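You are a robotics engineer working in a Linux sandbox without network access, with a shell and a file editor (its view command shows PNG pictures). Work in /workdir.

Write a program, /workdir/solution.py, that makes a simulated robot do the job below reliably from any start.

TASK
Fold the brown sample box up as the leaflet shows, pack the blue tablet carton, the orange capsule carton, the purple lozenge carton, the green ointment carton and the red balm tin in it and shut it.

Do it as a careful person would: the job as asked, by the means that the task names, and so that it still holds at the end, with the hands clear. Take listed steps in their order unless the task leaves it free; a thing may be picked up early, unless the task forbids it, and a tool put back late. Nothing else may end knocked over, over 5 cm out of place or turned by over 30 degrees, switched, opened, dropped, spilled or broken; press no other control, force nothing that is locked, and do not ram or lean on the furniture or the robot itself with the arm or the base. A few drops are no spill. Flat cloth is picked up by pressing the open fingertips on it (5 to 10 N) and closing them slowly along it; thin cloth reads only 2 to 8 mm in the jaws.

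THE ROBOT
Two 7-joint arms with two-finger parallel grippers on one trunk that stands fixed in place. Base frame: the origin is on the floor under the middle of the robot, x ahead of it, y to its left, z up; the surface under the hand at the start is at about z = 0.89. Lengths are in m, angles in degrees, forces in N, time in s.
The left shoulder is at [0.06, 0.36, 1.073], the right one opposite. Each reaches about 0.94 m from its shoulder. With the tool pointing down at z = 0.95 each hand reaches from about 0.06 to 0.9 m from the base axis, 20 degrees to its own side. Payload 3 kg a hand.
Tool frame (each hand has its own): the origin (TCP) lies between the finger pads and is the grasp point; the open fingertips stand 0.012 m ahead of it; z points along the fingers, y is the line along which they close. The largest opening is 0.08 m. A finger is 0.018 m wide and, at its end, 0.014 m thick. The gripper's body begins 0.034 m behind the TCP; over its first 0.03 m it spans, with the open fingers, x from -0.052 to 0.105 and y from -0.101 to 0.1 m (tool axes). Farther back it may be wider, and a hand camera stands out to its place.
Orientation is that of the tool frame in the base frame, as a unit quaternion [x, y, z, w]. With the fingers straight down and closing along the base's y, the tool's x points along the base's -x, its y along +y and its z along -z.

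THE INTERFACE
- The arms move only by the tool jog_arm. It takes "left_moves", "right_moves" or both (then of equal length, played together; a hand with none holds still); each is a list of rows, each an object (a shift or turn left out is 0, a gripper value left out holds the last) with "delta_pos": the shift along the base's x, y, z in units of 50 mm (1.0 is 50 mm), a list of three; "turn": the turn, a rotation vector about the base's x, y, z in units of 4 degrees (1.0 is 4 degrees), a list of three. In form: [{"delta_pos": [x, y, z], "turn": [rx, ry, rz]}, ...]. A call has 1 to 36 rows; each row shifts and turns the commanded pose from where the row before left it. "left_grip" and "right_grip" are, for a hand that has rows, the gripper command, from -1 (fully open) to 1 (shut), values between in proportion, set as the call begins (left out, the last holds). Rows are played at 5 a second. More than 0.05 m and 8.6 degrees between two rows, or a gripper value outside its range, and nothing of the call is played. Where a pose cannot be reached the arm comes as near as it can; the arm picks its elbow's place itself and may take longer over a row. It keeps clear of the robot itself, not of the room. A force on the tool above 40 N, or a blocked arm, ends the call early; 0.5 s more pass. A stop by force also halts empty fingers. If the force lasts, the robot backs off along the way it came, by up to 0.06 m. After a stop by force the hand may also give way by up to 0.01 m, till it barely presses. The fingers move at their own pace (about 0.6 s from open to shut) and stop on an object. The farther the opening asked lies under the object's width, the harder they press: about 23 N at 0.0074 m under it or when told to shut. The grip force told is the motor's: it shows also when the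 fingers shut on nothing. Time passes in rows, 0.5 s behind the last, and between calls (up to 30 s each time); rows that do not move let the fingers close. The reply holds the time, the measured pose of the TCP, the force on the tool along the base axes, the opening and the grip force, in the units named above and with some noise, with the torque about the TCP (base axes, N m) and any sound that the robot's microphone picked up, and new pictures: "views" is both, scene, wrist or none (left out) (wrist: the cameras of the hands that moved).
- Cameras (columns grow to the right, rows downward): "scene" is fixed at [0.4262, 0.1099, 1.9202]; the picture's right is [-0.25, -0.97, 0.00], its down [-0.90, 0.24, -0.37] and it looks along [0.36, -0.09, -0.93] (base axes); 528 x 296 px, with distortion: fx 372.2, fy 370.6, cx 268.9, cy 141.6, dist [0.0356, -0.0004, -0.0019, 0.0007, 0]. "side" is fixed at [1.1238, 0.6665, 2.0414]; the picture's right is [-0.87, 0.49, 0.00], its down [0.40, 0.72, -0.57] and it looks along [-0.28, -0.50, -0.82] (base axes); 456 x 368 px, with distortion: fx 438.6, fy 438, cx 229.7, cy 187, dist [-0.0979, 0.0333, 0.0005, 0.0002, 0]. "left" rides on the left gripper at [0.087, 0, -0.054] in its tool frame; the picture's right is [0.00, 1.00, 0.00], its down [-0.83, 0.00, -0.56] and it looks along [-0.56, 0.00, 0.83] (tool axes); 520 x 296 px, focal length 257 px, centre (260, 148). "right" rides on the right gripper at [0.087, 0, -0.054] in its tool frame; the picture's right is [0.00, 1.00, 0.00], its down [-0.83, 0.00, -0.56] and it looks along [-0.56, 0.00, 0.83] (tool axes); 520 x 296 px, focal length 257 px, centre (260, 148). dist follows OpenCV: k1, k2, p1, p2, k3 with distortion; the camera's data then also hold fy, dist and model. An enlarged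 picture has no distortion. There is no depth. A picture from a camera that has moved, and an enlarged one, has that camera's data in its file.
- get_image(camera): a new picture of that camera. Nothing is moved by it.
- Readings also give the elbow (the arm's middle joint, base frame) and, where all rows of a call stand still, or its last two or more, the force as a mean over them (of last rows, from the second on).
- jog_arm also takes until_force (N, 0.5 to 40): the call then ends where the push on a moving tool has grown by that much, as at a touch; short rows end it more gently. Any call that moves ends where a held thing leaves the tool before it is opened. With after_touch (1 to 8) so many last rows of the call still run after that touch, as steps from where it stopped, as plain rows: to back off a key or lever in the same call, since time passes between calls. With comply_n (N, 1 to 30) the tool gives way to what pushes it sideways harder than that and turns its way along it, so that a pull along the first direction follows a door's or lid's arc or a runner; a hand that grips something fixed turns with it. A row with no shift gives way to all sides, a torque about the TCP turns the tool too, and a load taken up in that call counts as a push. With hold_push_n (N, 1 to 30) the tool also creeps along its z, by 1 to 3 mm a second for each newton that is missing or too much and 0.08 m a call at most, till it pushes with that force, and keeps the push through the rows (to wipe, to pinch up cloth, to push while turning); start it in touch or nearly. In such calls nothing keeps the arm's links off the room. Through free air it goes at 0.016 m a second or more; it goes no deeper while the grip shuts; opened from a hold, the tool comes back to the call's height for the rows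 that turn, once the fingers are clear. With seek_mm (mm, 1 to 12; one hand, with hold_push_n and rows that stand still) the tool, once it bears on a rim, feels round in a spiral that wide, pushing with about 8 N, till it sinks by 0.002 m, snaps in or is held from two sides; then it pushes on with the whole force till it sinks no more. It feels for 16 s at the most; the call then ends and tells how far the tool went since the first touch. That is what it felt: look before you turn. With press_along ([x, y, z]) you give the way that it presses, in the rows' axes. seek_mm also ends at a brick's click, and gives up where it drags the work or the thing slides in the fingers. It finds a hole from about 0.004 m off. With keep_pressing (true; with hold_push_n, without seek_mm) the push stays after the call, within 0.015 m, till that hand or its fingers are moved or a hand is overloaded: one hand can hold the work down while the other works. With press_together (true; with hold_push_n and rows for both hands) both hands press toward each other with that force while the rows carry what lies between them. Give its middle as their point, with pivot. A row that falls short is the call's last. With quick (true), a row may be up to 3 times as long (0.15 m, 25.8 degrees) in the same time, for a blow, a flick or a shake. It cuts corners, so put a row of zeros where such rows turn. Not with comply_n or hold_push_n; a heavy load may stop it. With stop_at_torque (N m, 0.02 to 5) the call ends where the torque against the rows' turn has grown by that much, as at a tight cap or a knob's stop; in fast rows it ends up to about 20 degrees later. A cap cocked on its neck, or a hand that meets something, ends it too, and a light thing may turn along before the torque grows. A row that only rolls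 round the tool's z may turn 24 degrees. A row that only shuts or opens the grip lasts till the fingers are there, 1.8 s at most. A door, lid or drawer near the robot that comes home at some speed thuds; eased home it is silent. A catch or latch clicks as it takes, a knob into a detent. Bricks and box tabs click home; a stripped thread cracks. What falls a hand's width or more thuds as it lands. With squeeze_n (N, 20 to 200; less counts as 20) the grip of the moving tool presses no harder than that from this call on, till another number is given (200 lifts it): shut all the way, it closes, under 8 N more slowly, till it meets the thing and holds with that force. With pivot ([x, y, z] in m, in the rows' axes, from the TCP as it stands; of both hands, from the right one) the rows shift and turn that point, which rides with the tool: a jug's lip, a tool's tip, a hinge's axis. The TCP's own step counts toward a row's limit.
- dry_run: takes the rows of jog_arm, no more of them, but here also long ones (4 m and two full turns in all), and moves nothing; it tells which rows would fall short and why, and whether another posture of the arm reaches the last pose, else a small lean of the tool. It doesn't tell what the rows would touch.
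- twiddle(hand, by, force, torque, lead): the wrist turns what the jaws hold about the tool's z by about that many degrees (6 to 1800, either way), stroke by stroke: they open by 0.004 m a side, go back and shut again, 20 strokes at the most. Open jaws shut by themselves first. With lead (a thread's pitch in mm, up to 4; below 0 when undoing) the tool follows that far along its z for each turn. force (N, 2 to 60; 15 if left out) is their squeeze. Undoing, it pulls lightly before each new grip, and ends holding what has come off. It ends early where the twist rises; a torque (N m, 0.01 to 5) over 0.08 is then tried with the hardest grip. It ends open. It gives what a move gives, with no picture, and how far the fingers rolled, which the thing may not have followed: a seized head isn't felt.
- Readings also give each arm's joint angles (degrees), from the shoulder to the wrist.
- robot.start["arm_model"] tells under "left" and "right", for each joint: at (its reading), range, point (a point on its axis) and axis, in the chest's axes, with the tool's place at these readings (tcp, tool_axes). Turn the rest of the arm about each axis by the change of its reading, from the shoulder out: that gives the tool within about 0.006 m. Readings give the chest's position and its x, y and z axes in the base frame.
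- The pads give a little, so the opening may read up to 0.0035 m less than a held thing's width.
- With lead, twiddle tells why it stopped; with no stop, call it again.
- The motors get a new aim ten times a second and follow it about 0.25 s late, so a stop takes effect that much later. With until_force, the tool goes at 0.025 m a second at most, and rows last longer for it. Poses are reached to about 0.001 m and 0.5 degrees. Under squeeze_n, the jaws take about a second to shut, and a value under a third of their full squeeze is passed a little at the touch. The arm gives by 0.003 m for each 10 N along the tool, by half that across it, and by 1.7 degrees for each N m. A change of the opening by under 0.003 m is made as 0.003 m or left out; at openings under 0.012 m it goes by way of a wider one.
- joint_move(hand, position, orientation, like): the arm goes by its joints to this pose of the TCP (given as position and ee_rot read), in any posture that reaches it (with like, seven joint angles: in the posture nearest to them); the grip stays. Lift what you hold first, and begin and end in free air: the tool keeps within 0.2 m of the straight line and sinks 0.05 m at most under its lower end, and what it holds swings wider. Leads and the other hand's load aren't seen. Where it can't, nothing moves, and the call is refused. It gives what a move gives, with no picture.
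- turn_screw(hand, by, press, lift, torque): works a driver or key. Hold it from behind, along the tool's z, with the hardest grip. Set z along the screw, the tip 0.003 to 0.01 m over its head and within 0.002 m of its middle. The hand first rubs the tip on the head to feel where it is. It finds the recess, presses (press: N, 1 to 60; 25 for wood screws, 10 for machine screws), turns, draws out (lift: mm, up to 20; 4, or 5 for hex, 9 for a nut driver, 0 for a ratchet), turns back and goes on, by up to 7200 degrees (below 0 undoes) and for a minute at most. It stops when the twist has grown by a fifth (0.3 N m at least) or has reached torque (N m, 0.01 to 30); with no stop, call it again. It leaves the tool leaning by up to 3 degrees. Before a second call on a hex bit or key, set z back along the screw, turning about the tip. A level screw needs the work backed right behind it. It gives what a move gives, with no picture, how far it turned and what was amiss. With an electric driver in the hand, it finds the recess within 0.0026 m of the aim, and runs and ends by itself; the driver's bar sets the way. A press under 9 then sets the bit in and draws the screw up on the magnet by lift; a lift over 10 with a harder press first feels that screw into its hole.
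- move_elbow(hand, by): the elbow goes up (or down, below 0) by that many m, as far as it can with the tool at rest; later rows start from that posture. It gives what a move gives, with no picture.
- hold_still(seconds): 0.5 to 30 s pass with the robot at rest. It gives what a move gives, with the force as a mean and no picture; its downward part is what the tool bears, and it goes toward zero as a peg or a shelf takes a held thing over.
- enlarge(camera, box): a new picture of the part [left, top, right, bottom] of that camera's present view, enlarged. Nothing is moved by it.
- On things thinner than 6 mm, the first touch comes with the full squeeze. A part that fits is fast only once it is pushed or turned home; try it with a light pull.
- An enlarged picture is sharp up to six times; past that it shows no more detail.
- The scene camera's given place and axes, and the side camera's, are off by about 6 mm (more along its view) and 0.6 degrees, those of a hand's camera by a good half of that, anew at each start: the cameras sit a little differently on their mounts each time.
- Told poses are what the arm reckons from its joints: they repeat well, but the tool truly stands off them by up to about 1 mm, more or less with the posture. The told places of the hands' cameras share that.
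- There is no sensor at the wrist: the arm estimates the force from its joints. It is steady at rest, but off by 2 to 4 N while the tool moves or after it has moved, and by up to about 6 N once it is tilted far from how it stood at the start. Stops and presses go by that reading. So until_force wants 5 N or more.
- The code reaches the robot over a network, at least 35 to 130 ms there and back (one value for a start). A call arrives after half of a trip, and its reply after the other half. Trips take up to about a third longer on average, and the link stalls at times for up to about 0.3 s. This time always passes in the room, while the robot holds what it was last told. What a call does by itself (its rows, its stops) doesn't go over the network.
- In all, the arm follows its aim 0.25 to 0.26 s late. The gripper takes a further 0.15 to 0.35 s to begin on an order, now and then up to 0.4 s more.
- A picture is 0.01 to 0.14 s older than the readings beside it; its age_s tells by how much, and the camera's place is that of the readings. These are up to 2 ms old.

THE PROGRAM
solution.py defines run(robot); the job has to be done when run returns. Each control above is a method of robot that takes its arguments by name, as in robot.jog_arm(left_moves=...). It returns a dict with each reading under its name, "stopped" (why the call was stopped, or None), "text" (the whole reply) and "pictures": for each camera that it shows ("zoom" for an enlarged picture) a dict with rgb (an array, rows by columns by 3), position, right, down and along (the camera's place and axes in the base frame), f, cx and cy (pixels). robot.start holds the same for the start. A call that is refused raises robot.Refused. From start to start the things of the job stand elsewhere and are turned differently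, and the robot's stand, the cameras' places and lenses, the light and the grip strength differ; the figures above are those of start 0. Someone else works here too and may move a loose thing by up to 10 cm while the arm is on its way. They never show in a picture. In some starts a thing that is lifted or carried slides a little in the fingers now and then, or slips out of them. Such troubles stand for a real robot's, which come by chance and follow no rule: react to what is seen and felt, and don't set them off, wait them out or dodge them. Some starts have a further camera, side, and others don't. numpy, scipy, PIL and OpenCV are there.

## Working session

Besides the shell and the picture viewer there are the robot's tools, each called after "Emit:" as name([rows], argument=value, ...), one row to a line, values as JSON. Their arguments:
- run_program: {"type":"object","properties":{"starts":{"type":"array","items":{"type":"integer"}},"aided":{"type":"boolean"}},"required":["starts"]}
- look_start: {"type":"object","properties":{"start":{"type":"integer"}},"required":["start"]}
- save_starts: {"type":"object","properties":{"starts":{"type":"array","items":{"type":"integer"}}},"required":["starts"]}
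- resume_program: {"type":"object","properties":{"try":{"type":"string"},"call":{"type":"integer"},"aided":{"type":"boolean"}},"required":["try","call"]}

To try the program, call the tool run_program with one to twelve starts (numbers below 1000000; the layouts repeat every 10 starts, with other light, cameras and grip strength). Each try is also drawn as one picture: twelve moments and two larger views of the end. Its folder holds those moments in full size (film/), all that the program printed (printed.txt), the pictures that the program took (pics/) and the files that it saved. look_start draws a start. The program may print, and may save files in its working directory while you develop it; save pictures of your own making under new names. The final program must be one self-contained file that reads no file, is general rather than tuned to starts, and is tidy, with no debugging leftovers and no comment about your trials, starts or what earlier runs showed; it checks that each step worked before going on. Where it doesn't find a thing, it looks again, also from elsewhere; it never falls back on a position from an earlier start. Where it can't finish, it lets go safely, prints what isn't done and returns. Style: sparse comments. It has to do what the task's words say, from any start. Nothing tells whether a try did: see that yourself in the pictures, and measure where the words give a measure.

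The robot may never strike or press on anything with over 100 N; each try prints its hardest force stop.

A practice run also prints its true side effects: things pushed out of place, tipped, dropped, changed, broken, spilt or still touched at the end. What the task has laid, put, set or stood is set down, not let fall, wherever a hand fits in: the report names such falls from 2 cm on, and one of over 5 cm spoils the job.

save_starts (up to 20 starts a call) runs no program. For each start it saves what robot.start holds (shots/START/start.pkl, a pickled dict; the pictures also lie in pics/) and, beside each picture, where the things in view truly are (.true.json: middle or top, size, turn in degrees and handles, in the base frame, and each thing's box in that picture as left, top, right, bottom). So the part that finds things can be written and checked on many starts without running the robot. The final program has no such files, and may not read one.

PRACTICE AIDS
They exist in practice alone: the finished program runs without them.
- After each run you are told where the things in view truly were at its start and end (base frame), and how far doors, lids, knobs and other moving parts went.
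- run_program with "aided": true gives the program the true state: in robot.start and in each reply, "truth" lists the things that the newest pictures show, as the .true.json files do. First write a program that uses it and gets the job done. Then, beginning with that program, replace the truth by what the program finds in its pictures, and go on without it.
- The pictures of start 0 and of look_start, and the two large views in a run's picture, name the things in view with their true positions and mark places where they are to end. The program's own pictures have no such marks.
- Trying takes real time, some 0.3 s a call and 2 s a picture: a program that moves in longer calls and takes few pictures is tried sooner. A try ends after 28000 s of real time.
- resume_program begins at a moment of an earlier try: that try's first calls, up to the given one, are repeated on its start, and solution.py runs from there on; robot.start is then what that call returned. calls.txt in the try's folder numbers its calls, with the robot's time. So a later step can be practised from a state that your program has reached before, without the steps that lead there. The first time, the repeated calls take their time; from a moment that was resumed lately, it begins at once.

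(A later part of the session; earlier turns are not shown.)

```bash
cd /workdir; sed -n 335,372p runs/058_start83/log.txt | cut -c1-230; echo ......; sed -n 655,760p runs/058_start83/log.txt | cut -c1-200
```

```text
271 t=0 look:774<fold_back_wall:1224 PIC left 
272 t=0 look:774<fold_back_wall:1224 PIC right 
   settle 0.94
LOOK [ 0.6252 -0.0793] -0.0 true at None front=87 top=90 inner=90 back=41 lid=11 ns=90 nfe=87 nbe=87 fs=90 ffe=86 fbe=85
273 t=639 approach:805<hold_wall:1164 | L [ -1.  138.2 133.9] F[0 1 0] o70.0 g0 | R [-45.  -71.   71.1] F[1 0 1] o36.0 g0
274 t=0 <genexpr>:800<confirm:800 PIC right 
   overhang n=124 beyond=0.00 on=1.00
275 t=0 <genexpr>:800<confirm:800 PIC left 
   overhang n=133 beyond=0.00 on=1.00
276 t=640 hold_wall:1165<press_lid_back:1214 | R [-45.1 -70.6  24.8] F[1 0 0] o36.0 g0
277 t=642 pinch:926<hold_wall:1166 | R [-45.1 -70.6  24.8] F[1 0 0] o9.2 g29
278 t=643 press_lid_back:1215<fold_lid:1228 | R [-45.  -70.6  24.6] F[ 1 -1 10] o9.2 g28
279 t=648 press_lid_back:1216<fold_lid:1228 | L [  0.7 166.8   3.2] F[0 1 2] o70.0 g0
   ! stopped in row 24 (left hand): the force on the tool passed its limit at 40 N (the readings are from after the stop); the commanded pose is now the measured one
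##### Trying again: stopped in row 24 (left hand): the force on the tool passed its limit at 40 N (the readings are from after the stop); the commanded pose is now the measured one
280 t=650 back_off:859<fold_lid:1228 | L [  0.4 166.6   5.9] F[-1  1  0] o79.9 g0
281 t=652 back_off:861<fold_lid:1228 | L [  0.3 166.1  90.3] F[2 0 0] o79.9 g0
282 t=654 back_off:859<fold_lid:1228 | R [-44.8 -70.7  26.4] F[ 0  0 -1] o19.5 g0
283 t=656 back_off:861<fold_lid:1228 | R [-44.8 -71.2 112. ] F[ 0  1 -2] o19.5 g0
284 t=661 park:213<look:774 | L [ -0.4 312.2 223.9] F[ 2  4 -2] o79.9 g0 | R [   1.  -187.7  224.4] F[ 2  2 -1] o79.5 g0 J [  4   6  -8 114  60  79  62] [ 17   7 -27 112  60  84  61] jog_arm
285 t=0 look:774<fold_lid:1228 PIC left 
286 t=0 look:774<fold_lid:1228 PIC right 
   settle 0.99
LOOK [ 0.6251 -0.0784] -0.2 true at None front=88 top=90 inner=90 back=5 lid=7 ns=91 nfe=87 nbe=88 fs=90 ffe=86 fbe=86
287 t=671 approach:805<hold:917 | L [ 36.7 269.7 110. ] F[1 1 0] o79.9 g0 | R [-45.6 111.3 119.7] F[ 1 -1  0] o69.6 g0
288 t=674 approach:805<hold:917 | L [ 44.6 262.2  88.2] F[1 0 0] o79.9 g0 | R [-58.6 196.2  48.2] F[ 1 -1  0] o69.6 g0
289 t=0 <genexpr>:800<confirm:800 PIC left 
   overhang n=124 beyond=0.00 on=1.00
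290 t=0 <genexpr>:800<confirm:800 PIC right 
   overhang n=52 beyond=0.00 on=1.00
291 t=675 press:902<hold:918 | R [-60.6 195.5  14.2] F[2 0 0] o69.6 g0
292 t=677 press:904<hold:918 | R [-61.1 196.1   9.2] F[ 3 -1 17] o69.6 g0
293 t=678 press:906<hold:918 | R [-61.5 196.4   9.1] F[ 3  0 26] o69.6 g0
294 t=679 hold:919<fold_panel:986 | L [ 44.8 263.   31.6] F[1 1 1] o79.9 g0
295 t=680 press:902<fold_panel:987 | L [ 44.8 263.    8.3] F[2 1 2] o79.9 g0
296 t=681 press:904<fold_panel:987 | L [ 44.3 262.6   2.1] F[-3  1 17] o79.5 g0
297 t=682 press:906<fold_panel:987 | L [ 44.3 262.6   2. ] F[-6  2 25] o79.5 g0
298 t=683 fold_panel:988<crease:1013 | L [ 44.8 263.5   1.9] F[-7  8 24] o66.3 g11
......
533 t=1216 hover:1332<locate:1347 | R [49.3 -6.3 82. ] F[1 2 0] o62.7 g0
534 t=0 hover:1333<locate:1347 PIC right 
   SIGHT red True (array([0.671, 0.033]), -90, 3) None [1.66, 1.57]
535 t=1218 stow:1497<pack:1508 | R [ 48.9  -5.8 133. ] F[ 0  1 -2] o62.7 g0
536 t=1225 park:213<look:774 | L [ -0.  311.3 223.3] F[ 1  1 -3] o79.5 g0 | R [   0.5 -187.9  226.4] F[4 1 0] o79.5 g0 J [-10   9  -7 108  55  90  58] [  7   4  -2 116  64  71  66] jog_arm
537 t=0 look:774<pack:1508 PIC left 
538 t=0 look:774<pack:1508 PIC right 
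   settle 0.95
LOOK [0.6248 0.0397] -1.2 true at None front=86 top=90 inner=90 back=35 lid=9 flap=54 ns=91 nw=90 nfe=86 nbe=91 fs=89 fw=92 ffe=87 fbe=88
   SIGHT blue True (array([0.563, 0.071]), -91, 3) None [0.75, 0.82, 0.85, 0.85, 0.62, 0.68, 0.95, 0.99]
   SIGHT orange True (array([0.609, 0.071]), -91, 3) None [0.02, 0.51, 0.55, 0.51, 0.33, 0.33, 0.6, 0.56, -0.12, 0.32, 0.6, 0.61, -0.13, 0.66, 0.65, 0.66, 0.55, 0.84, 0.69, 0.9]
   SIGHT purple True (array([0.671, 0.086]), -1, 3) None [0.48, 0.62, 0.97, 0.8, 0.52, 0.65, 0.94, 0.8]
   SIGHT green True (array([0.597, 0.007]), -2, 3) None [1.03, 0.8, 1.03, 0.8, 0.68, 0.67, 0.9, 0.67]
   SIGHT red True (array([0.671, 0.03 ]), -90, 3) None [1.17, 1.01]
539 t=1234 approach:805<tuck_lid_in:1268 | L [ -0.  252.2  87.7] F[ 2  0 -2] o72.6 g0 | R [  -0.2 -114.8   81.8] F[2 1 0] o49.5 g0
540 t=0 <genexpr>:800<confirm:800 PIC right 
   overhang n=197 beyond=0.00 on=1.00
541 t=0 <genexpr>:800<confirm:800 PIC left 
   overhang n=110 beyond=0.00 on=1.00
542 t=1235 tuck_lid_in:1269<close_lid:1297 | R [  0.4 -65.7  77.5] F[2 1 0] o49.5 g0
543 t=1236 press:902<tuck_lid_in:1270 | R [  0.5 -65.7  63.5] F[2 1 0] o49.5 g0
544 t=1238 press:904<tuck_lid_in:1270 | R [  1.2 -66.7  57.8] F[ 2  1 19] o49.5 g0
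545 t=1238 press:906<tuck_lid_in:1270 | R [  1.2 -66.7  57.8] F[ 2  1 19] o49.5 g0
546 t=1246 tuck_lid_in:1271<close_lid:1297 | L [ 4.4 64.4 84.1] F[ 3  1 -3] o79.9 g0
   ! stopped in row 32 (left hand): the force on the tool passed its limit at 43 N (the readings are from after the stop); the commanded pose is now the measured one
##### Trying again: stopped in row 32 (left hand): the force on the tool passed its limit at 43 N (the readings are from after the stop); the commanded pose is now the measured one
547 t=1247 back_off:859<shut_lid:1300 | L [ 3.8 65.6 86.4] F[ 2  3 -2] o79.5 g0
548 t=1249 back_off:861<shut_lid:1300 | L [  3.1 125.5 138. ] F[ 3  1 -2] o79.9 g0
549 t=1251 back_off:859<shut_lid:1300 | R [  1.2 -68.   56.5] F[ 4  2 -2] o59.7 g0
550 t=1253 back_off:861<shut_lid:1300 | R [   1.6 -130.2  103.8] F[ 2  2 -2] o59.7 g0
551 t=1257 park:213<look:774 | L [ -1.3 313.8 223.5] F[ 2  1 -1] o79.5 g0 | R [  -0.4 -186.4  223.5] F[1 1 0] o79.5 g0 J [-12  11  -5 106  55  90  58] [  8   5  -3 115  64  71  66] jog_arm
552 t=0 look:774<shut_lid:1300 PIC left 
553 t=0 look:774<shut_lid:1300 PIC right 
   settle 0.94
LOOK [0.6269 0.026 ] -1.4 true at None front=87 top=90 inner=90 back=23 lid=37 flap=113 ns=92 nw=94 nfe=87 nbe=91 fs=90 fw=92 ffe=85 fbe=88
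554 t=1263 approach:805<tuck_lid_in:1268 | L [  1.  252.1  87.3] F[ 3  1 -1] o71.6 g0 | R [  -0.8 -114.5   82.7] F[ 2  2 -1] o49.5 g0
555 t=0 <genexpr>:800<confirm:800 PIC right 
   overhang n=198 beyond=0.00 on=1.00
556 t=0 <genexpr>:800<confirm:800 PIC left 
   overhang n=153 beyond=0.31 on=0.69
557 t=1264 tuck_lid_in:1269<close_lid:1297 | R [  0.3 -67.   77.1] F[2 0 0] o49.5 g0
558 t=1265 press:902<tuck_lid_in:1270 | R [  0.3 -66.8  63.1] F[2 1 0] o49.5 g0
559 t=1267 press:904<tuck_lid_in:1270 | R [  0.9 -67.3  57.7] F[ 2  0 22] o49.5 g0
560 t=1268 press:906<tuck_lid_in:1270 | R [  0.9 -67.3  57.7] F[ 2  0 22] o49.5 g0
561 t=1275 tuck_lid_in:1271<close_lid:1297 | L [ 4.9 56.5 81.8] F[-2 18 34] o74.2 g7
562 t=1276 tuck_lid_in:1271<close_lid:1297 | L [ 5.5 52.6 82. ] F[2 0 0] o79.9 g0
   ! stopped in row 1 (left hand): the force on the tool passed its limit at 44 N (the readings are from after the stop); the commanded pose is now the measured one
##### Trying again: stopped in row 1 (left hand): the force on the tool passed its limit at 44 N (the readings are from after the stop); the commanded pose is now the measured one
563 t=1278 back_off:859<shut_lid:1300 | L [ 5.8 55.  83.3] F[ 1  2 -3] o79.9 g0
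564 t=1280 back_off:861<shut_lid:1300 | L [  5.6 104.9 148.8] F[ 1  1 -1] o79.9 g0
565 t=1282 back_off:859<shut_lid:1300 | R [ -0.5 -67.1  50. ] F[ 3  1 -1] o59.7 g0
566 t=1284 back_off:861<shut_lid:1300 | R [  -1.1 -128.9   98.1] F[4 1 1] o59.7 g0
567 t=1288 park:213<look:774 | L [ -0.1 315.1 222.9] F[ 2  1 -1] o79.9 g0 | R [  -0.6 -185.5  223.5] F[ 3  0 -1] o79.5 g0 J [-10  11  -6 105  55  90  59] [  6   5  -2 115  63  71  65] jog_arm
568 t=0 look:774<shut_lid:1300 PIC left 
569 t=0 look:774<shut_lid:1300 PIC right 
   settle 0.81
   settle 0.96
LOOK [ 0.624  -0.0187] -2.1 true at None front=89 top=90 inner=90 back=22 lid=36 flap=47 ns=94 nw=96 nfe=87 nbe=91 fs=88 fw=89 ffe=85 fbe=89
570 t=1298 approach:805<slide:939 | R [  0.1 -70.9  71. ] F[ 2  1 -1] o38.3 g0
571 t=0 <genexpr>:800<confirm:800 PIC right 
   overhang n=79 beyond=0.00 on=1.00
572 t=1299 slide:940<bring:947 | R [  0.4 -71.2  24.7] F[1 1 2] o38.3 g0
573 t=1300 pinch:926<slide:941 | R [  0.3 -71.1  24.5] F[2 1 1] o9.2 g28
574 t=1302 slide:942<bring:947 | R [ -3.1 -12.3  24.6] F[1 0 0] o9.2 g28
575 t=1303 release:930<slide:944 | R [  0.3 -71.   24.6] F[0 0 0] o30.4 g0
576 t=1305 release:931<slide:944 | R [  0.6 -71.1  84.2] F[ 2  0 -2] o30.4 g0
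577 t=1310 park:213<look:774 | L [ -0.5 311.9 223.7] F[2 1 0] o79.9 g0 | R [   0.1 -188.2  223.6] F[ 1  0 -1] o79.9 g0 J [-11   9  -7 109  55  90  57] [  7   5  -1 115  64  70  66] jog_arm
578 t=0 look:774<bring:947 PIC left 
579 t=0 look:774<bring:947 PIC right 
   settle 0.93
LOOK [0.621  0.0424] -0.4 true at None front=89 top=90 inner=90 back=17 lid=41 flap=46 ns=95 nw=96 nfe=87 nbe=91 fs=89 fw=90 ffe=86 fbe=89
580 t=1314 approach:805<tuck_lid_in:1268 | L [  0.4 251.8  88.3] F[2 1 0] o71.9 g0 | R [   0.4 -114.3   82.1] F[2 0 0] o50.2 g0
581 t=0 <genexpr>:800<confirm:800 PIC right 
   overhang n=195 beyond=0.00 on=1.00
582 t=0 <genexpr>:800<confirm:800 PIC left 
   overhang n=110 beyond=0.00 on=0.94
583 t=1316 tuck_lid_in:1269<close_lid:1297 | R [  0.  -65.9  78. ] F[ 2 -1  0] o50.2 g0
584 t=1317 press:902<tuck_lid_in:1270 | R [  0.  -65.8  64.3] F[2 2 0] o50.2 g0
585 t=1318 press:904<tuck_lid_in:1270 | R [ -0.8 -65.2  56.6] F[ 2  3 16] o50.2 g0
586 t=1319 press:906<tuck_lid_in:1270 | R [ -0.8 -65.2  56.6] F[ 2  3 16] o50.2 g0
587 t=1327 tuck_lid_in:1271<close_lid:1297 | L [ 2.4 51.4 68.9] F[-1  7 15] o72.9 g2
588 t=1328 tuck_lid_in:1271<close_lid:1297 | L [ 2.7 50.9 69.9] F[-1  9 19] o73.3 g3
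589 t=1333 tuck_lid_in:1273<close_lid:1297 | L [ 3.1 49.2 69.3] F[ 2  5 16] o73.3 g4 | R [ -1.7 -67.3  49.2] F[2 1 1] o50.2 g0
##### Trying again: the box slid away under the lid
590 t=1335 back_off:859<shut_lid:1300 | L [ 2.1 49.  67.5] F[ 2  5 10] o79.9 g0
591 t=1337 back_off:861<shut_lid:1300 | L [ -0.7  91.1 130.6] F[ 2  0 -2] o79.9 g0
592 t=1339 back_off:859<shut_lid:1300 | R [ -1.6 -67.   50.6] F[3 0 1] o60.1 g0
593 t=1341 back_off:861<shut_lid:1300 | R [  -1.5 -128.7   98.5] F[ 3  1 -2] o60.1 g0
594 t=1346 park:213<look:774 | L [ -0.9 313.1 222.5] F[ 3  1 -1] o79.9 g0 | R [  -0.7 -187.6  223.7] F[ 2  1 -1] o79.9 g0 J [ -9  10 -10 107  55  91  57] [  6   5   0 116  64  70  66] jog_arm
595 t=0 look:774<shut_lid:1300 PIC left 
596 t=0 look:774<shut_lid:1300 PIC right 
   settle 0.95
LOOK [ 0.6228 -0.0129] -0.5 true at None front=91 top=90 inner=90 back=22 lid=37 flap=47 ns=94 nw=96 nfe=88 nbe=91 fs=88 fw=89 ffe=86 fbe=90
597 t=1353 approach:805<slide:939 | R [  1.  -70.   70.6] F[1 0 0] o38.3 g0
598 t=0 <genexpr>:800<confirm:800 PIC right 
   overhang n=129 beyond=0.00 on=1.00
599 t=1354 slide:940<bring:947 | R [  0.6 -70.9  25.4] F[0 0 0] o38.3 g0
600 t=1355 pinch:926<slide:941 | R [ -0.3 -71.3  24.6] F[0 0 1] o9.2 g28
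601 t=1357 slide:942<bring:947 | R [ -2.5 -17.8  24.6] F[ 0 -2 -1] o9.2 g28
602 t=1358 release:930<slide:944 | R [  0.2 -70.7  24.6] F[ 1 -1 -2] o30.4 g0
603 t=1360 release:931<slide:944 | R [  0.3 -71.1  84.9] F[ 0  1 -1] o30.4 g0
604 t=1365 park:213<look:774 | L [  0.5 311.2 223.1] F[ 3  1 -1] o79.9 g0 | R [   0.4 -188.2  223.8] F[ 4  1 -1] o79.9 g0 J [ -8   9 -10 108  55  90  57] [  8   5  -3 116  64  70  66] jog_arm
605 t=0 look:774<bring:947 PIC left 
606 t=0 look:774<bring:947 PIC right 
   settle 0.92
LOOK [0.621  0.0419] -0.1 true at None front=91 top=90 inner=90 back=20 lid=39 flap=46 ns=94 nw=96 nfe=87 nbe=91 fs=89 fw=90 ffe=86 fbe=90
```

```bash
cd /workdir; for s in 80 81 82 83 84 85 86 87 88 89; do echo == $s; grep -n -B1 "^   ! .*\(force\|stop\|Stop\)" runs/058_start$s/log.txt | grep -v "^--" | cut -c1-200 | head -14; done
```

```text
== 80
510-425 t=975 carry:1384<put_in:1439 | L [45.2 -7.9 66.3] F[ 0  1 -1] o25.5 g0
511:   ! stopped in row 8 (left hand): the held thing left the tool; the commanded pose is now the measured one
538-447 t=1036 carry:1384<bring_near:1410 | L [174.8 152.8  90.1] F[0 0 0] o13.6 g0
539:   ! stopped in row 7 (left hand): the held thing left the tool; the commanded pose is now the measured one
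== 81
== 82
== 83
347-279 t=648 press_lid_back:1216<fold_lid:1228 | L [  0.7 166.8   3.2] F[0 1 2] o70.0 g0
348:   ! stopped in row 24 (left hand): the force on the tool passed its limit at 40 N (the readings are from after the stop); the commanded pose is now the measured one
678-546 t=1246 tuck_lid_in:1271<close_lid:1297 | L [ 4.4 64.4 84.1] F[ 3  1 -3] o79.9 g0
679:   ! stopped in row 32 (left hand): the force on the tool passed its limit at 43 N (the readings are from after the stop); the commanded pose is now the measured one
700-562 t=1276 tuck_lid_in:1271<close_lid:1297 | L [ 5.5 52.6 82. ] F[2 0 0] o79.9 g0
701:   ! stopped in row 1 (left hand): the force on the tool passed its limit at 44 N (the readings are from after the stop); the commanded pose is now the measured one
== 84
109-79 t=164 fold_panel:988<crease:1013 | R [-105.6   11.     2.4] F[0 1 3] o74.6 g0
110:   ! stopped in row 1 (right hand): the force on the tool passed its limit at 40 N (the readings are from after the stop); the commanded pose is now the measured one
280-225 t=514 lock_tabs:1130<roll_front_wall:1112 | R [ 48.  -68.3   8. ] F[1 1 0] o17.2 g0
281:   ! stopped in row 2 (right hand): the held thing left the tool; the commanded pose is now the measured one
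== 85
317-260 t=596 press_lid_back:1216<fold_lid:1228 | L [ -0.6 166.3   3.8] F[0 1 1] o69.9 g0
318:   ! stopped in row 24 (left hand): the force on the tool passed its limit at 40 N (the readings are from after the stop); the commanded pose is now the measured one
== 86
591-492 t=1068 carry:1384<put_in:1439 | R [ 103.  -293.7   68.4] F[ 1  0 -3] o11.0 g0
592:   ! stopped in row 8 (right hand): the held thing left the tool; the commanded pose is now the measured one
== 87
350-291 t=643 fold_panel:988<crease:1013 | L [-93.9 222.7   1. ] F[-3  0  4] o71.4 g1
351:   ! stopped in row 1 (left hand): the force on the tool passed its limit at 40 N (the readings are from after the stop); the commanded pose is now the measured one
378-313 t=680 fold_panel:998<crease:1013 | L [-93.6 222.8  13.6] F[ 1 -2  1] o79.6 g0
379:   ! stopped in row 2 (right hand): the force on the tool passed its limit at 40 N (the readings are from after the stop); the commanded pose is now the measured one
406-335 t=718 fold_panel:998<crease:1013 | L [-93.8 222.9  14.9] F[ 2 -2  2] o80.0 g0
407:   ! stopped in row 2 (right hand): the force on the tool passed its limit at 40 N (the readings are from after the stop); the commanded pose is now the measured one
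461-380 t=806 fold_panel:988<crease:1013 | L [ 92.9 223.3   2.6] F[ 3 -2  4] o69.9 g0
462:   ! stopped in row 1 (left hand): the force on the tool passed its limit at 40 N (the readings are from after the stop); the commanded pose is now the measured one
== 88
== 89
350-291 t=648 fold_panel:988<crease:1013 | L [-93.6 222.8   0.9] F[-1  0  3] o69.3 g0
351:   ! stopped in row 1 (left hand): the force on the tool passed its limit at 40 N (the readings are from after the stop); the commanded pose is now the measured one
464-386 t=855 put_in:1442<stow:1491 | R [-36.1  18.2  47.4] F[0 0 0] o28.3 g0
465:   ! stopped in row 5 (right hand): the held thing left the tool; the commanded pose is now the measured one
```

```bash
cd /workdir; cat dev/pn.py; ls runs/058_start83 | head -80; ls runs/058_start83/pics | tail -50; tail -30 runs/058_start83/printed.txt
```

```text
import sys,glob,os,re
def pics(run):
    """call number -> picture file"""
    fs=sorted((f for f in glob.glob(f'/workdir/runs/{run}/pics/*.png') if not os.path.basename(f).startswith('000')),key=lambda f:int(os.path.basename(f).split('_')[0]))
    ns=[int(l.split()[0]) for l in open(f'/workdir/runs/{run}/log.txt') if ' PIC ' in l]
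    return dict(zip(ns,fs))
if __name__=='__main__':
    import cv2,numpy as np
    ims=[]
    for a in sys.argv[2:]:
        r,ns=a.split(':')
        P=pics(r)
        for n in ns.split(','):
            im=cv2.imread(P[int(n)]); cv2.putText(im,r[-2:]+':'+n,(3,14),0,.5,(0,0,255),1); ims.append(im)
    c=int(sys.argv[1]); ims+=[ims[0]*0]*(-len(ims)%c)
    cv2.imwrite('/workdir/view/s.png',np.vstack([np.hstack(ims[i:i+c]) for i in range(0,len(ims),c)]))
calls.txt
film
film.png
log.txt
pics
posed_0029.pkl
posed_0081.pkl
printed.txt
solution.py
state_0006.pkl
state_0022.pkl
state_0047.pkl
state_0074.pkl
state_0087.pkl
state_0114.pkl
state_0124.pkl
state_0151.pkl
state_0177.pkl
state_0203.pkl
state_0235.pkl
state_0250.pkl
state_0272.pkl
state_0286.pkl
state_0316.pkl
state_0343.pkl
state_0370.pkl
state_0391.pkl
state_0420.pkl
state_0455.pkl
state_0484.pkl
state_0517.pkl
state_0538.pkl
state_0553.pkl
state_0569.pkl
state_0579.pkl
state_0596.pkl
state_0606.pkl
state_0623.pkl
truth.pkl
590_right.json
590_right.png
593_left.json
593_left.png
594_right.json
594_right.png
597_right.json
597_right.png
598_left.json
598_left.png
609_left.json
609_left.png
610_right.json
610_right.png
612_right.json
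612_right.png
613_left.json
613_left.png
625_left.json
625_left.png
626_right.json
626_right.png
628_right.json
628_right.png
636_left.json
636_left.png
637_right.json
637_right.png
639_right.json
639_right.png
640_left.json
640_left.png
653_left.json
653_left.png
654_right.json
654_right.png
656_right.json
656_right.png
663_left.json
663_left.png
664_right.json
664_right.png
667_right.json
667_right.png
668_left.json
668_left.png
681_left.json
681_left.png
682_right.json
682_right.png
Trying again: the purple lozenge carton is not between the fingers
Trying again: the arm does not reach that far
Trying again: stopped in row 24 (left hand): the force on the tool passed its limit at 40 N (the readings are from after the stop); the commanded pose is now the measured one
Trying again: stopped in row 32 (left hand): the force on the tool passed its limit at 43 N (the readings are from after the stop); the commanded pose is now the measured one
Trying again: stopped in row 1 (left hand): the force on the tool passed its limit at 44 N (the readings are from after the stop); the commanded pose is now the measured one
Trying again: the box slid away under the lid
Trying again: the box slid away under the lid
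Stopped: it did not work in 4 tries. Not done: shutting the lid.
```

```bash
cd /workdir; python3 dev/pn.py 2 058_start83:537,538,540,541,552,553,555,556; python3 -c "
import cv2
im=cv2.imread('view/s.png'); cv2.imwrite('view/s.png',cv2.resize(im,None,fx=1.4,fy=1.4,interpolation=cv2.INTER_CUBIC))"; grep -n "^ *6[0-9][0-9]\b" runs/058_start83/calls.txt | head -20 | cut -c1-150
```

```text
600:600 1355.2 s jog_arm
601:601 1356.9 s jog_arm
602:602 1358.1 s jog_arm
603:603 1359.6 s jog_arm
604:604 1364.6 s jog_arm
605:605 1364.7 s get_image
606:606 1364.9 s get_image
607:607 1369.9 s jog_arm
608:608 1370.0 s get_image
609:609 1370.2 s get_image
610:610 1371.5 s jog_arm
611:611 1372.3 s jog_arm
612:612 1373.8 s jog_arm
613:613 1374.6 s jog_arm
614:614 1382.5 s jog_arm
615:615 1383.3 s jog_arm
616:616 1388.9 s hold_still
617:617 1390.4 s jog_arm
618:618 1393.5 s jog_arm
619:619 1395.0 s jog_arm
```

View /workdir/view/s.png

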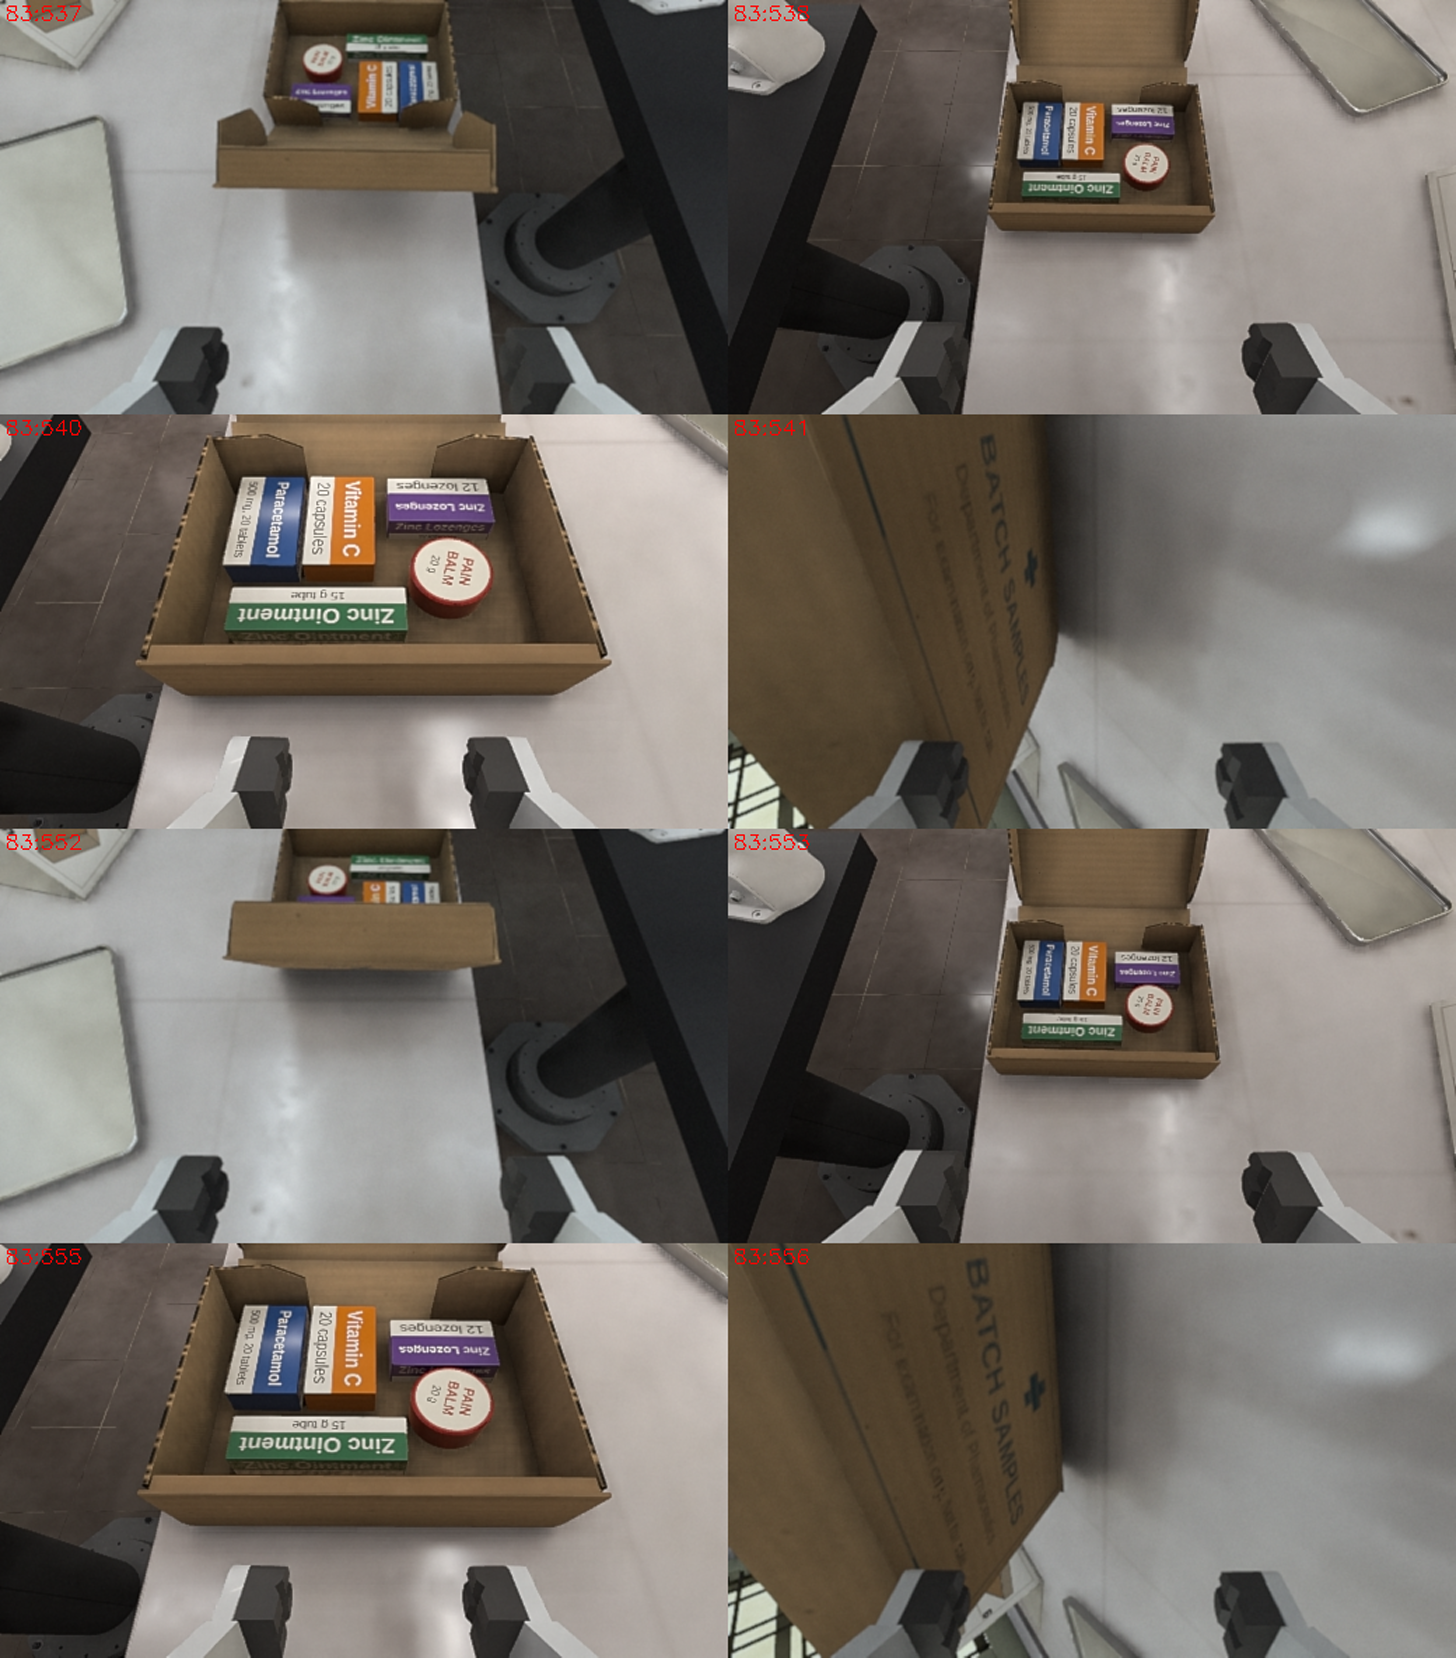

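```bash
cd /workdir; for s in 80 81 82 83 84 85 86 87 88 89; do echo == $s; n=$(grep -n "approach.*tuck_lid_in" runs/058_start$s/log.txt | head -1 | cut -d: -f1); head -$n runs/058_start$s/log.txt | grep LOOK | tail -1 | cut -c1-170;  grep "tuck_lid_in:127[13]" runs/058_start$s/log.txt | head -3 | cut -c1-170; done; for s in 054_start7{0,1,2,3,4,6,7,8,9} 057_start75; do echo == $s; grep "tuck_lid_in" runs/$s/log.txt | sed -n 3,6p | cut -c1-170; done
```

```text
== 80
LOOK [0.6191 0.0398] 0.5 true at None front=85 top=90 inner=90 back=45 lid=6 flap=56 ns=90 nw=93 nfe=86 nbe=98 fs=90 fw=92 ffe=85 fbe=90
598 t=1390 tuck_lid_in:1271<close_lid:1297 | L [-0.2 48.9 61.9] F[0 5 2] o71.7 g1
599 t=1391 tuck_lid_in:1271<close_lid:1297 | L [-0.1 47.6 60.7] F[-2  6  1] o71.7 g0
600 t=1396 tuck_lid_in:1273<close_lid:1297 | L [-0.1 47.5 60.6] F[-2  6  1] o71.7 g1 | R [  1.1 -67.2  57.9] F[-2 -2 20] o50.0 g0
== 81
LOOK [0.6245 0.0386] -0.4 true at None front=85 top=90 inner=90 back=38 lid=7 flap=54 ns=89 nw=90 nfe=87 nbe=92 fs=89 fw=92 ffe=85 fbe=91
509 t=1112 tuck_lid_in:1271<close_lid:1297 | L [ 0.3 48.1 61.7] F[-3 -1  0] o72.0 g0
510 t=1113 tuck_lid_in:1271<close_lid:1297 | L [ 0.3 47.6 60.5] F[-3  0  0] o72.0 g0
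511 t=1119 tuck_lid_in:1273<close_lid:1297 | L [ 0.3 47.5 60.6] F[-2 -1 -1] o71.6 g0 | R [  0.2 -67.3  57.9] F[ 3  2 21] o50.0 g0
== 82
LOOK [0.6195 0.0427] 0.5 true at None front=101 top=90 inner=90 back=47 lid=5 flap=62 ns=89 nw=93 nfe=85 nbe=91 fs=90 fw=91 ffe=86 fbe=91
528 t=1169 tuck_lid_in:1271<close_lid:1297 | L [ 0.7 47.7 61.4] F[0 2 2] o71.8 g0
529 t=1170 tuck_lid_in:1271<close_lid:1297 | L [ 0.4 47.3 60.4] F[1 1 2] o71.8 g0
530 t=1175 tuck_lid_in:1273<close_lid:1297 | L [ 0.3 47.1 60.4] F[1 1 2] o71.8 g0 | R [  1.  -67.1  58.7] F[ 2  1 19] o49.9 g0
== 83
LOOK [0.6248 0.0397] -1.2 true at None front=86 top=90 inner=90 back=35 lid=9 flap=54 ns=91 nw=90 nfe=86 nbe=91 fs=89 fw=92 ffe=87 fbe=88
546 t=1246 tuck_lid_in:1271<close_lid:1297 | L [ 4.4 64.4 84.1] F[ 3  1 -3] o79.9 g0
561 t=1275 tuck_lid_in:1271<close_lid:1297 | L [ 4.9 56.5 81.8] F[-2 18 34] o74.2 g7
562 t=1276 tuck_lid_in:1271<close_lid:1297 | L [ 5.5 52.6 82. ] F[2 0 0] o79.9 g0
== 84
LOOK [0.6196 0.0417] -0.2 true at None front=85 top=90 inner=90 back=45 lid=7 flap=54 ns=91 nw=93 nfe=86 nbe=94 fs=88 fw=90 ffe=86 fbe=89
561 t=1235 tuck_lid_in:1271<close_lid:1297 | L [ 1.  48.4 61.2] F[0 1 4] o71.9 g1
562 t=1236 tuck_lid_in:1271<close_lid:1297 | L [ 0.8 47.6 60.5] F[-1  3  3] o71.6 g0
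563 t=1241 tuck_lid_in:1273<close_lid:1297 | L [ 0.8 47.7 60.6] F[-1  3  3] o71.6 g0 | R [  0.9 -67.8  58.3] F[-1  2 16] o49.5 g0
== 85
LOOK [0.6203 0.0418] -0.4 true at None front=85 top=90 inner=90 back=45 lid=11 flap=50 ns=90 nw=93 nfe=87 nbe=97 fs=90 fw=93 ffe=86 fbe=90
542 t=1211 tuck_lid_in:1271<close_lid:1297 | L [ 0.4 49.  62.8] F[4 2 3] o71.4 g0
543 t=1212 tuck_lid_in:1271<close_lid:1297 | L [-0.2 47.  61.7] F[0 1 3] o71.8 g0
544 t=1217 tuck_lid_in:1273<close_lid:1297 | L [ 0.3 47.4 61.7] F[1 0 3] o71.8 g1 | R [  0.4 -67.9  57.7] F[ 0 -2 18] o50.2 g0
== 86
LOOK [0.6185 0.0408] 0.2 true at None front=85 top=90 inner=90 back=45 lid=9 flap=55 ns=90 nw=93 nfe=86 nbe=93 fs=89 fw=92 ffe=85 fbe=88
563 t=1228 tuck_lid_in:1271<close_lid:1297 | L [-0.7 49.2 61.9] F[-2  2  3] o72.3 g0
564 t=1229 tuck_lid_in:1271<close_lid:1297 | L [-0.3 47.7 60.9] F[-1  2  3] o72.3 g0
565 t=1234 tuck_lid_in:1273<close_lid:1297 | L [-0.3 47.7 60.9] F[-1  2  3] o72.3 g0 | R [  0.4 -66.8  57.8] F[-2 -2 21] o49.6 g0
== 87
LOOK [0.6191 0.0404] 0.0 true at None front=85 top=90 inner=90 back=48 lid=4 flap=58 ns=90 nw=94 nfe=85 nbe=96 fs=89 fw=95 ffe=85 fbe=82
621 t=1341 tuck_lid_in:1271<close_lid:1297 | L [ 0.2 48.8 62.3] F[3 1 3] o71.4 g0
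622 t=1342 tuck_lid_in:1271<close_lid:1297 | L [-0.2 46.1 61.1] F[1 1 3] o71.6 g0
623 t=1347 tuck_lid_in:1273<close_lid:1297 | L [ 0.1 46.3 60.8] F[2 0 4] o71.8 g0 | R [  0.8 -68.3  58. ] F[-1 -1 19] o50.0 g0
== 88
LOOK [0.6215 0.0341] 0.2 true at None front=84 top=90 inner=90 back=36 lid=8 flap=55 ns=89 nw=89 nfe=86 nbe=92 fs=89 fw=91 ffe=84 fbe=90
526 t=1200 tuck_lid_in:1271<close_lid:1297 | L [-0.7 48.3 62.2] F[ 3  1 -1] o71.6 g0
527 t=1201 tuck_lid_in:1271<close_lid:1297 | L [-0.3 47.4 60.9] F[2 2 2] o71.8 g0
528 t=1207 tuck_lid_in:1273<close_lid:1297 | L [-0.3 47.3 60.9] F[2 2 2] o71.8 g1 | R [  0.3 -67.3  58. ] F[-3 -2 18] o49.6 g0
== 89
LOOK [0.6265 0.0364] -0.6 true at None front=86 top=90 inner=90 back=38 lid=6 flap=54 ns=90 nw=91 nfe=86 nbe=95 fs=90 fw=93 ffe=87 fbe=88
546 t=1201 tuck_lid_in:1271<close_lid:1297 | L [-0.3 48.1 61.8] F[-2  2  1] o72.1 g0
547 t=1201 tuck_lid_in:1271<close_lid:1297 | L [-0.7 47.7 60.5] F[-2  2  1] o71.7 g0
548 t=1207 tuck_lid_in:1273<close_lid:1297 | L [-0.8 47.4 60.6] F[-2  2  1] o71.7 g0 | R [  0.7 -67.2  57.6] F[ 1  1 17] o50.0 g0
== 054_start70
720 t=1639 press:892<tuck_lid_in:1254 | R [  0.4 -65.6  64.3] F[ 4  3 -3] o49.9 g0
721 t=1640 press:894<tuck_lid_in:1254 | R [ -0.6 -65.   57.1] F[ 4  6 13] o49.9 g0
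722 t=1641 press:896<tuck_lid_in:1254 | R [ -0.6 -65.   57.1] F[ 4  6 13] o49.9 g0
723 t=1649 tuck_lid_in:1255<close_lid:1279 | L [ 0.6 49.1 61.8] F[0 3 0] o71.5 g0
== 054_start71
704 t=1594 press:892<tuck_lid_in:1254 | R [  1.  -66.6  63.7] F[-1  0  2] o49.9 g0
705 t=1595 press:894<tuck_lid_in:1254 | R [  1.  -67.3  58.2] F[-3 -1 21] o49.9 g0
706 t=1596 press:896<tuck_lid_in:1254 | R [  0.9 -67.3  58.2] F[-3 -1 21] o49.9 g0
707 t=1604 tuck_lid_in:1255<close_lid:1279 | L [ 0.7 48.9 62.9] F[-1  2  1] o72.0 g0
== 054_start72
== 054_start73
== 054_start74
670 t=1557 press:892<tuck_lid_in:1254 | R [ -0.1 -66.7  64. ] F[-3  1  2] o49.5 g0
671 t=1559 press:894<tuck_lid_in:1254 | R [  1.  -67.5  57.5] F[-3 -1 22] o49.5 g0
672 t=1560 press:896<tuck_lid_in:1254 | R [  1.  -67.4  57.5] F[-3 -1 22] o49.5 g0
673 t=1568 tuck_lid_in:1255<close_lid:1279 | L [ 0.8 49.  62.3] F[1 2 1] o71.8 g0
== 054_start76
641 t=1456 press:892<tuck_lid_in:1254 | R [  0.1 -66.1  64.3] F[-2 -1  0] o49.8 g0
642 t=1458 press:894<tuck_lid_in:1254 | R [  0.6 -68.2  57.9] F[-3 -2 16] o49.8 g0
643 t=1458 press:896<tuck_lid_in:1254 | R [  0.6 -68.2  57.9] F[-3 -2 16] o49.8 g0
644 t=1466 tuck_lid_in:1255<close_lid:1279 | L [ 1.8 48.5 62.4] F[0 0 2] o72.3 g0
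== 054_start77
772 t=1796 press:892<tuck_lid_in:1254 | R [  0.6 -65.7  65. ] F[-3  3  0] o50.0 g0
773 t=1797 press:894<tuck_lid_in:1254 | R [  0.3 -67.6  57.4] F[-2 -1 18] o50.0 g0
774 t=1798 press:896<tuck_lid_in:1254 | R [  0.3 -67.6  57.4] F[-2 -1 18] o50.0 g0
775 t=1806 tuck_lid_in:1255<close_lid:1279 | L [-0.4 48.5 62.4] F[0 1 5] o72.1 g0
== 054_start78
670 t=1517 press:892<tuck_lid_in:1254 | R [ -0.2 -66.   63.9] F[0 1 0] o49.8 g0
671 t=1518 press:894<tuck_lid_in:1254 | R [ -0.1 -67.   57.6] F[ 1  1 18] o49.8 g0
672 t=1519 press:896<tuck_lid_in:1254 | R [ -0.1 -67.   57.6] F[ 1  1 18] o49.8 g0
673 t=1527 tuck_lid_in:1255<close_lid:1279 | L [ 1.  48.3 63.4] F[-2  2  4] o72.0 g0
== 054_start79
611 t=1350 press:892<tuck_lid_in:1254 | R [  0.8 -66.8  64.3] F[ 0 -4 -1] o49.7 g0
612 t=1352 press:894<tuck_lid_in:1254 | R [  0.6 -68.2  57.6] F[ 0 -6 17] o49.7 g0
613 t=1352 press:896<tuck_lid_in:1254 | R [  0.7 -68.2  57.6] F[ 0 -6 17] o49.7 g0
614 t=1360 tuck_lid_in:1255<close_lid:1279 | L [ 0.9 48.4 62.2] F[-1  3  2] o72.3 g1
== 057_start75
613 t=1377 _m:1609<tuck_lid_in:1257 | L [ -0.9  95.7 100.4] F[1 0 2] o71.8 g0
614 t=1379 _m:1611<tuck_lid_in:1257 | L [-0.4 82.4 89.8] F[-3  0  3] o72.0 g0
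615 t=1380 _m:1611<tuck_lid_in:1257 | L [-0.5 72.1 81.3] F[1 0 4] o72.2 g0
616 t=1381 _m:1611<tuck_lid_in:1257 | L [-0.4 60.2 77.4] F[0 3 2] o71.8 g0
```

```bash
cd /workdir; cat dev/st75.py | cut -c1-400; cat dev/x1.py; cat dev/r0.py; cat dev/r7.py
```

```text
STATE=(605, [0.6196385333876646, 0.040187858579638885, -0.4806788769992481], {'base': 0.0, 'front': 86.11, 'top': 89.87, 'inner': 90.0, 'back': 42.55, 'lid': 8.34, 'flap': 52.43, 'near side': 90.75, 'near wing': 92.63, 'near front ear': 86.26, 'near back ear': 87.27, 'far side': 89.75, 'far wing': 92.66, 'far front ear': 85.07, 'far back ear': 90.43}, {'left': ([1.0333333333333334, 1.0060240963855
def T(job,tag=''):
    o=job.rig.robot._r.get_image(camera='right'); box=job.box
    t={x['name'].replace('brown sample box ',''):x for x in o['truth']}
    s=tag
    b=t.get('brown sample box')
    if b: s+=' box %s tilt %s'%(box.local(b['centre']).round(1),b['tilt'])
    for k in ('wall top','back wall','lid','lid flap'):
        if k in t: s+=' | %s %.0f piv %s'%(k,t[k]['now'],box.local(t[k]['pivot'])[1:].round(0))
    L('   T',s,'R',box.local(job.rig.pose('right')[0]+0.012*job.rig.pose('right')[1][:,2]).round(1),np.round(job.rig.force('right')),'L',np.round(job.rig.force('left')))
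_mv=Rig.move
def _m(s,hand,path,*a,**k):
    if hand=='left' and len(path)==34 and _sys._getframe(1).f_code.co_name=='tuck_lid_in':
        _mv(s,hand,path[:16],*a,**k); T(_J[0],'96')
        for i in range(16,34,3):
            _mv(s,hand,path[i:i+3],*a,**k); T(_J[0],str(51+3*(i+2)))
        return
    return _mv(s,hand,path,*a,**k)
Rig.move=_m
def run(robot):
    job=Packing(robot); restore(job,STATE)
    job.shut_lid()

_rng=[None]
def _R(s):
    if _rng[0] is None: _rng[0]=np.random.default_rng(int(abs(s.rig.robot.start['left_position'][0])*1e5)+7)
    return _rng[0]
_carry=Packing.carry
def _c(s,item,grip,start,end):
    n=getattr(item,'_drops',0)
    if s.box.holds(end) and not s.box.holds(start):
        item._drops=n+1
        if n<1 and _R(s).random()<(0.5 if item.hand=='left' else 0.3):
            u,v,_=item.spots[0]; half=item.size[0]/2
            d=_R(s).uniform(-half-8,half+8)
            at=[96+d,v,0] if item.hand=='left' else [u,-71+d,0]
            spot=Place(*s.box.point(at)[:2],end.yaw+_R(s).uniform(-8,8))
            _carry(s,item,grip,start,spot)
            L('##### FORCED drop',item.name,np.round(at))
            s.rig.grip(item.hand,grip.width+16)
            item.place=Place(*(spot.origin[:2]+_R(s).normal(0,0.02,2)),spot.yaw)
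            raise Slipped('forced')
    _carry(s,item,grip,start,end)
Packing.carry=_c
_shut=Folding.shut_lid
def _sl(s):
    if _R(s).random()<0.4:
        L('##### FORCED lid back')
        rig,box=s.rig,s.box
        def against(angle, off=0):
            hinge, along, out = lid_axes(angle)
            return box.tip(hinge + (45 + angle) * along - (1.5 + off + 9 * sin(angle)) * out, leaning('left', 0))
        s.hold_wall(against(box.lid(), 25), 70)
        rig.move('left', [against(a) for a in np.linspace(box.lid(), 8, 12)], step=10)
        rig.wait(_R(s).uniform(0.5,3))
        rig.move('left', [against(a,10) for a in np.linspace(8,45,5)]+[against(45, 70)], step=10)
        s.release('right'); s.look('back','lid')
    _shut(s)
Packing.shut_lid=_sl
_wait=Rig.wait
def _w(s,seconds):
    f=_sys._getframe(1); j=_J[0]
    _wait(s,seconds)
    if f.f_code.co_name=='tuck_lid_in' and seconds==5 and not hasattr(j,'_ab'):
        j._ab=1; r=_R(j).random()
        if r<0.25: raise Trouble('FORCED abort of the lid')
        if r<0.5:
            cup,ahead=f.f_locals['cupping'],f.f_locals['ahead']
            s.move('right',[f.f_locals['pinning'](-6)],step=4); s.move('right',[ahead(-150,90)],step=12)
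            s.move('left',[cup(a) for a in range(152,181,2)],step=3); _wait(s,10)
            j.box.angles.update(back=88, lid=92, flap=88)
            s.grip('left',80); j.let_go('left')
            raise Trouble('FORCED lid with flap outside')
Rig.wait=_w
```

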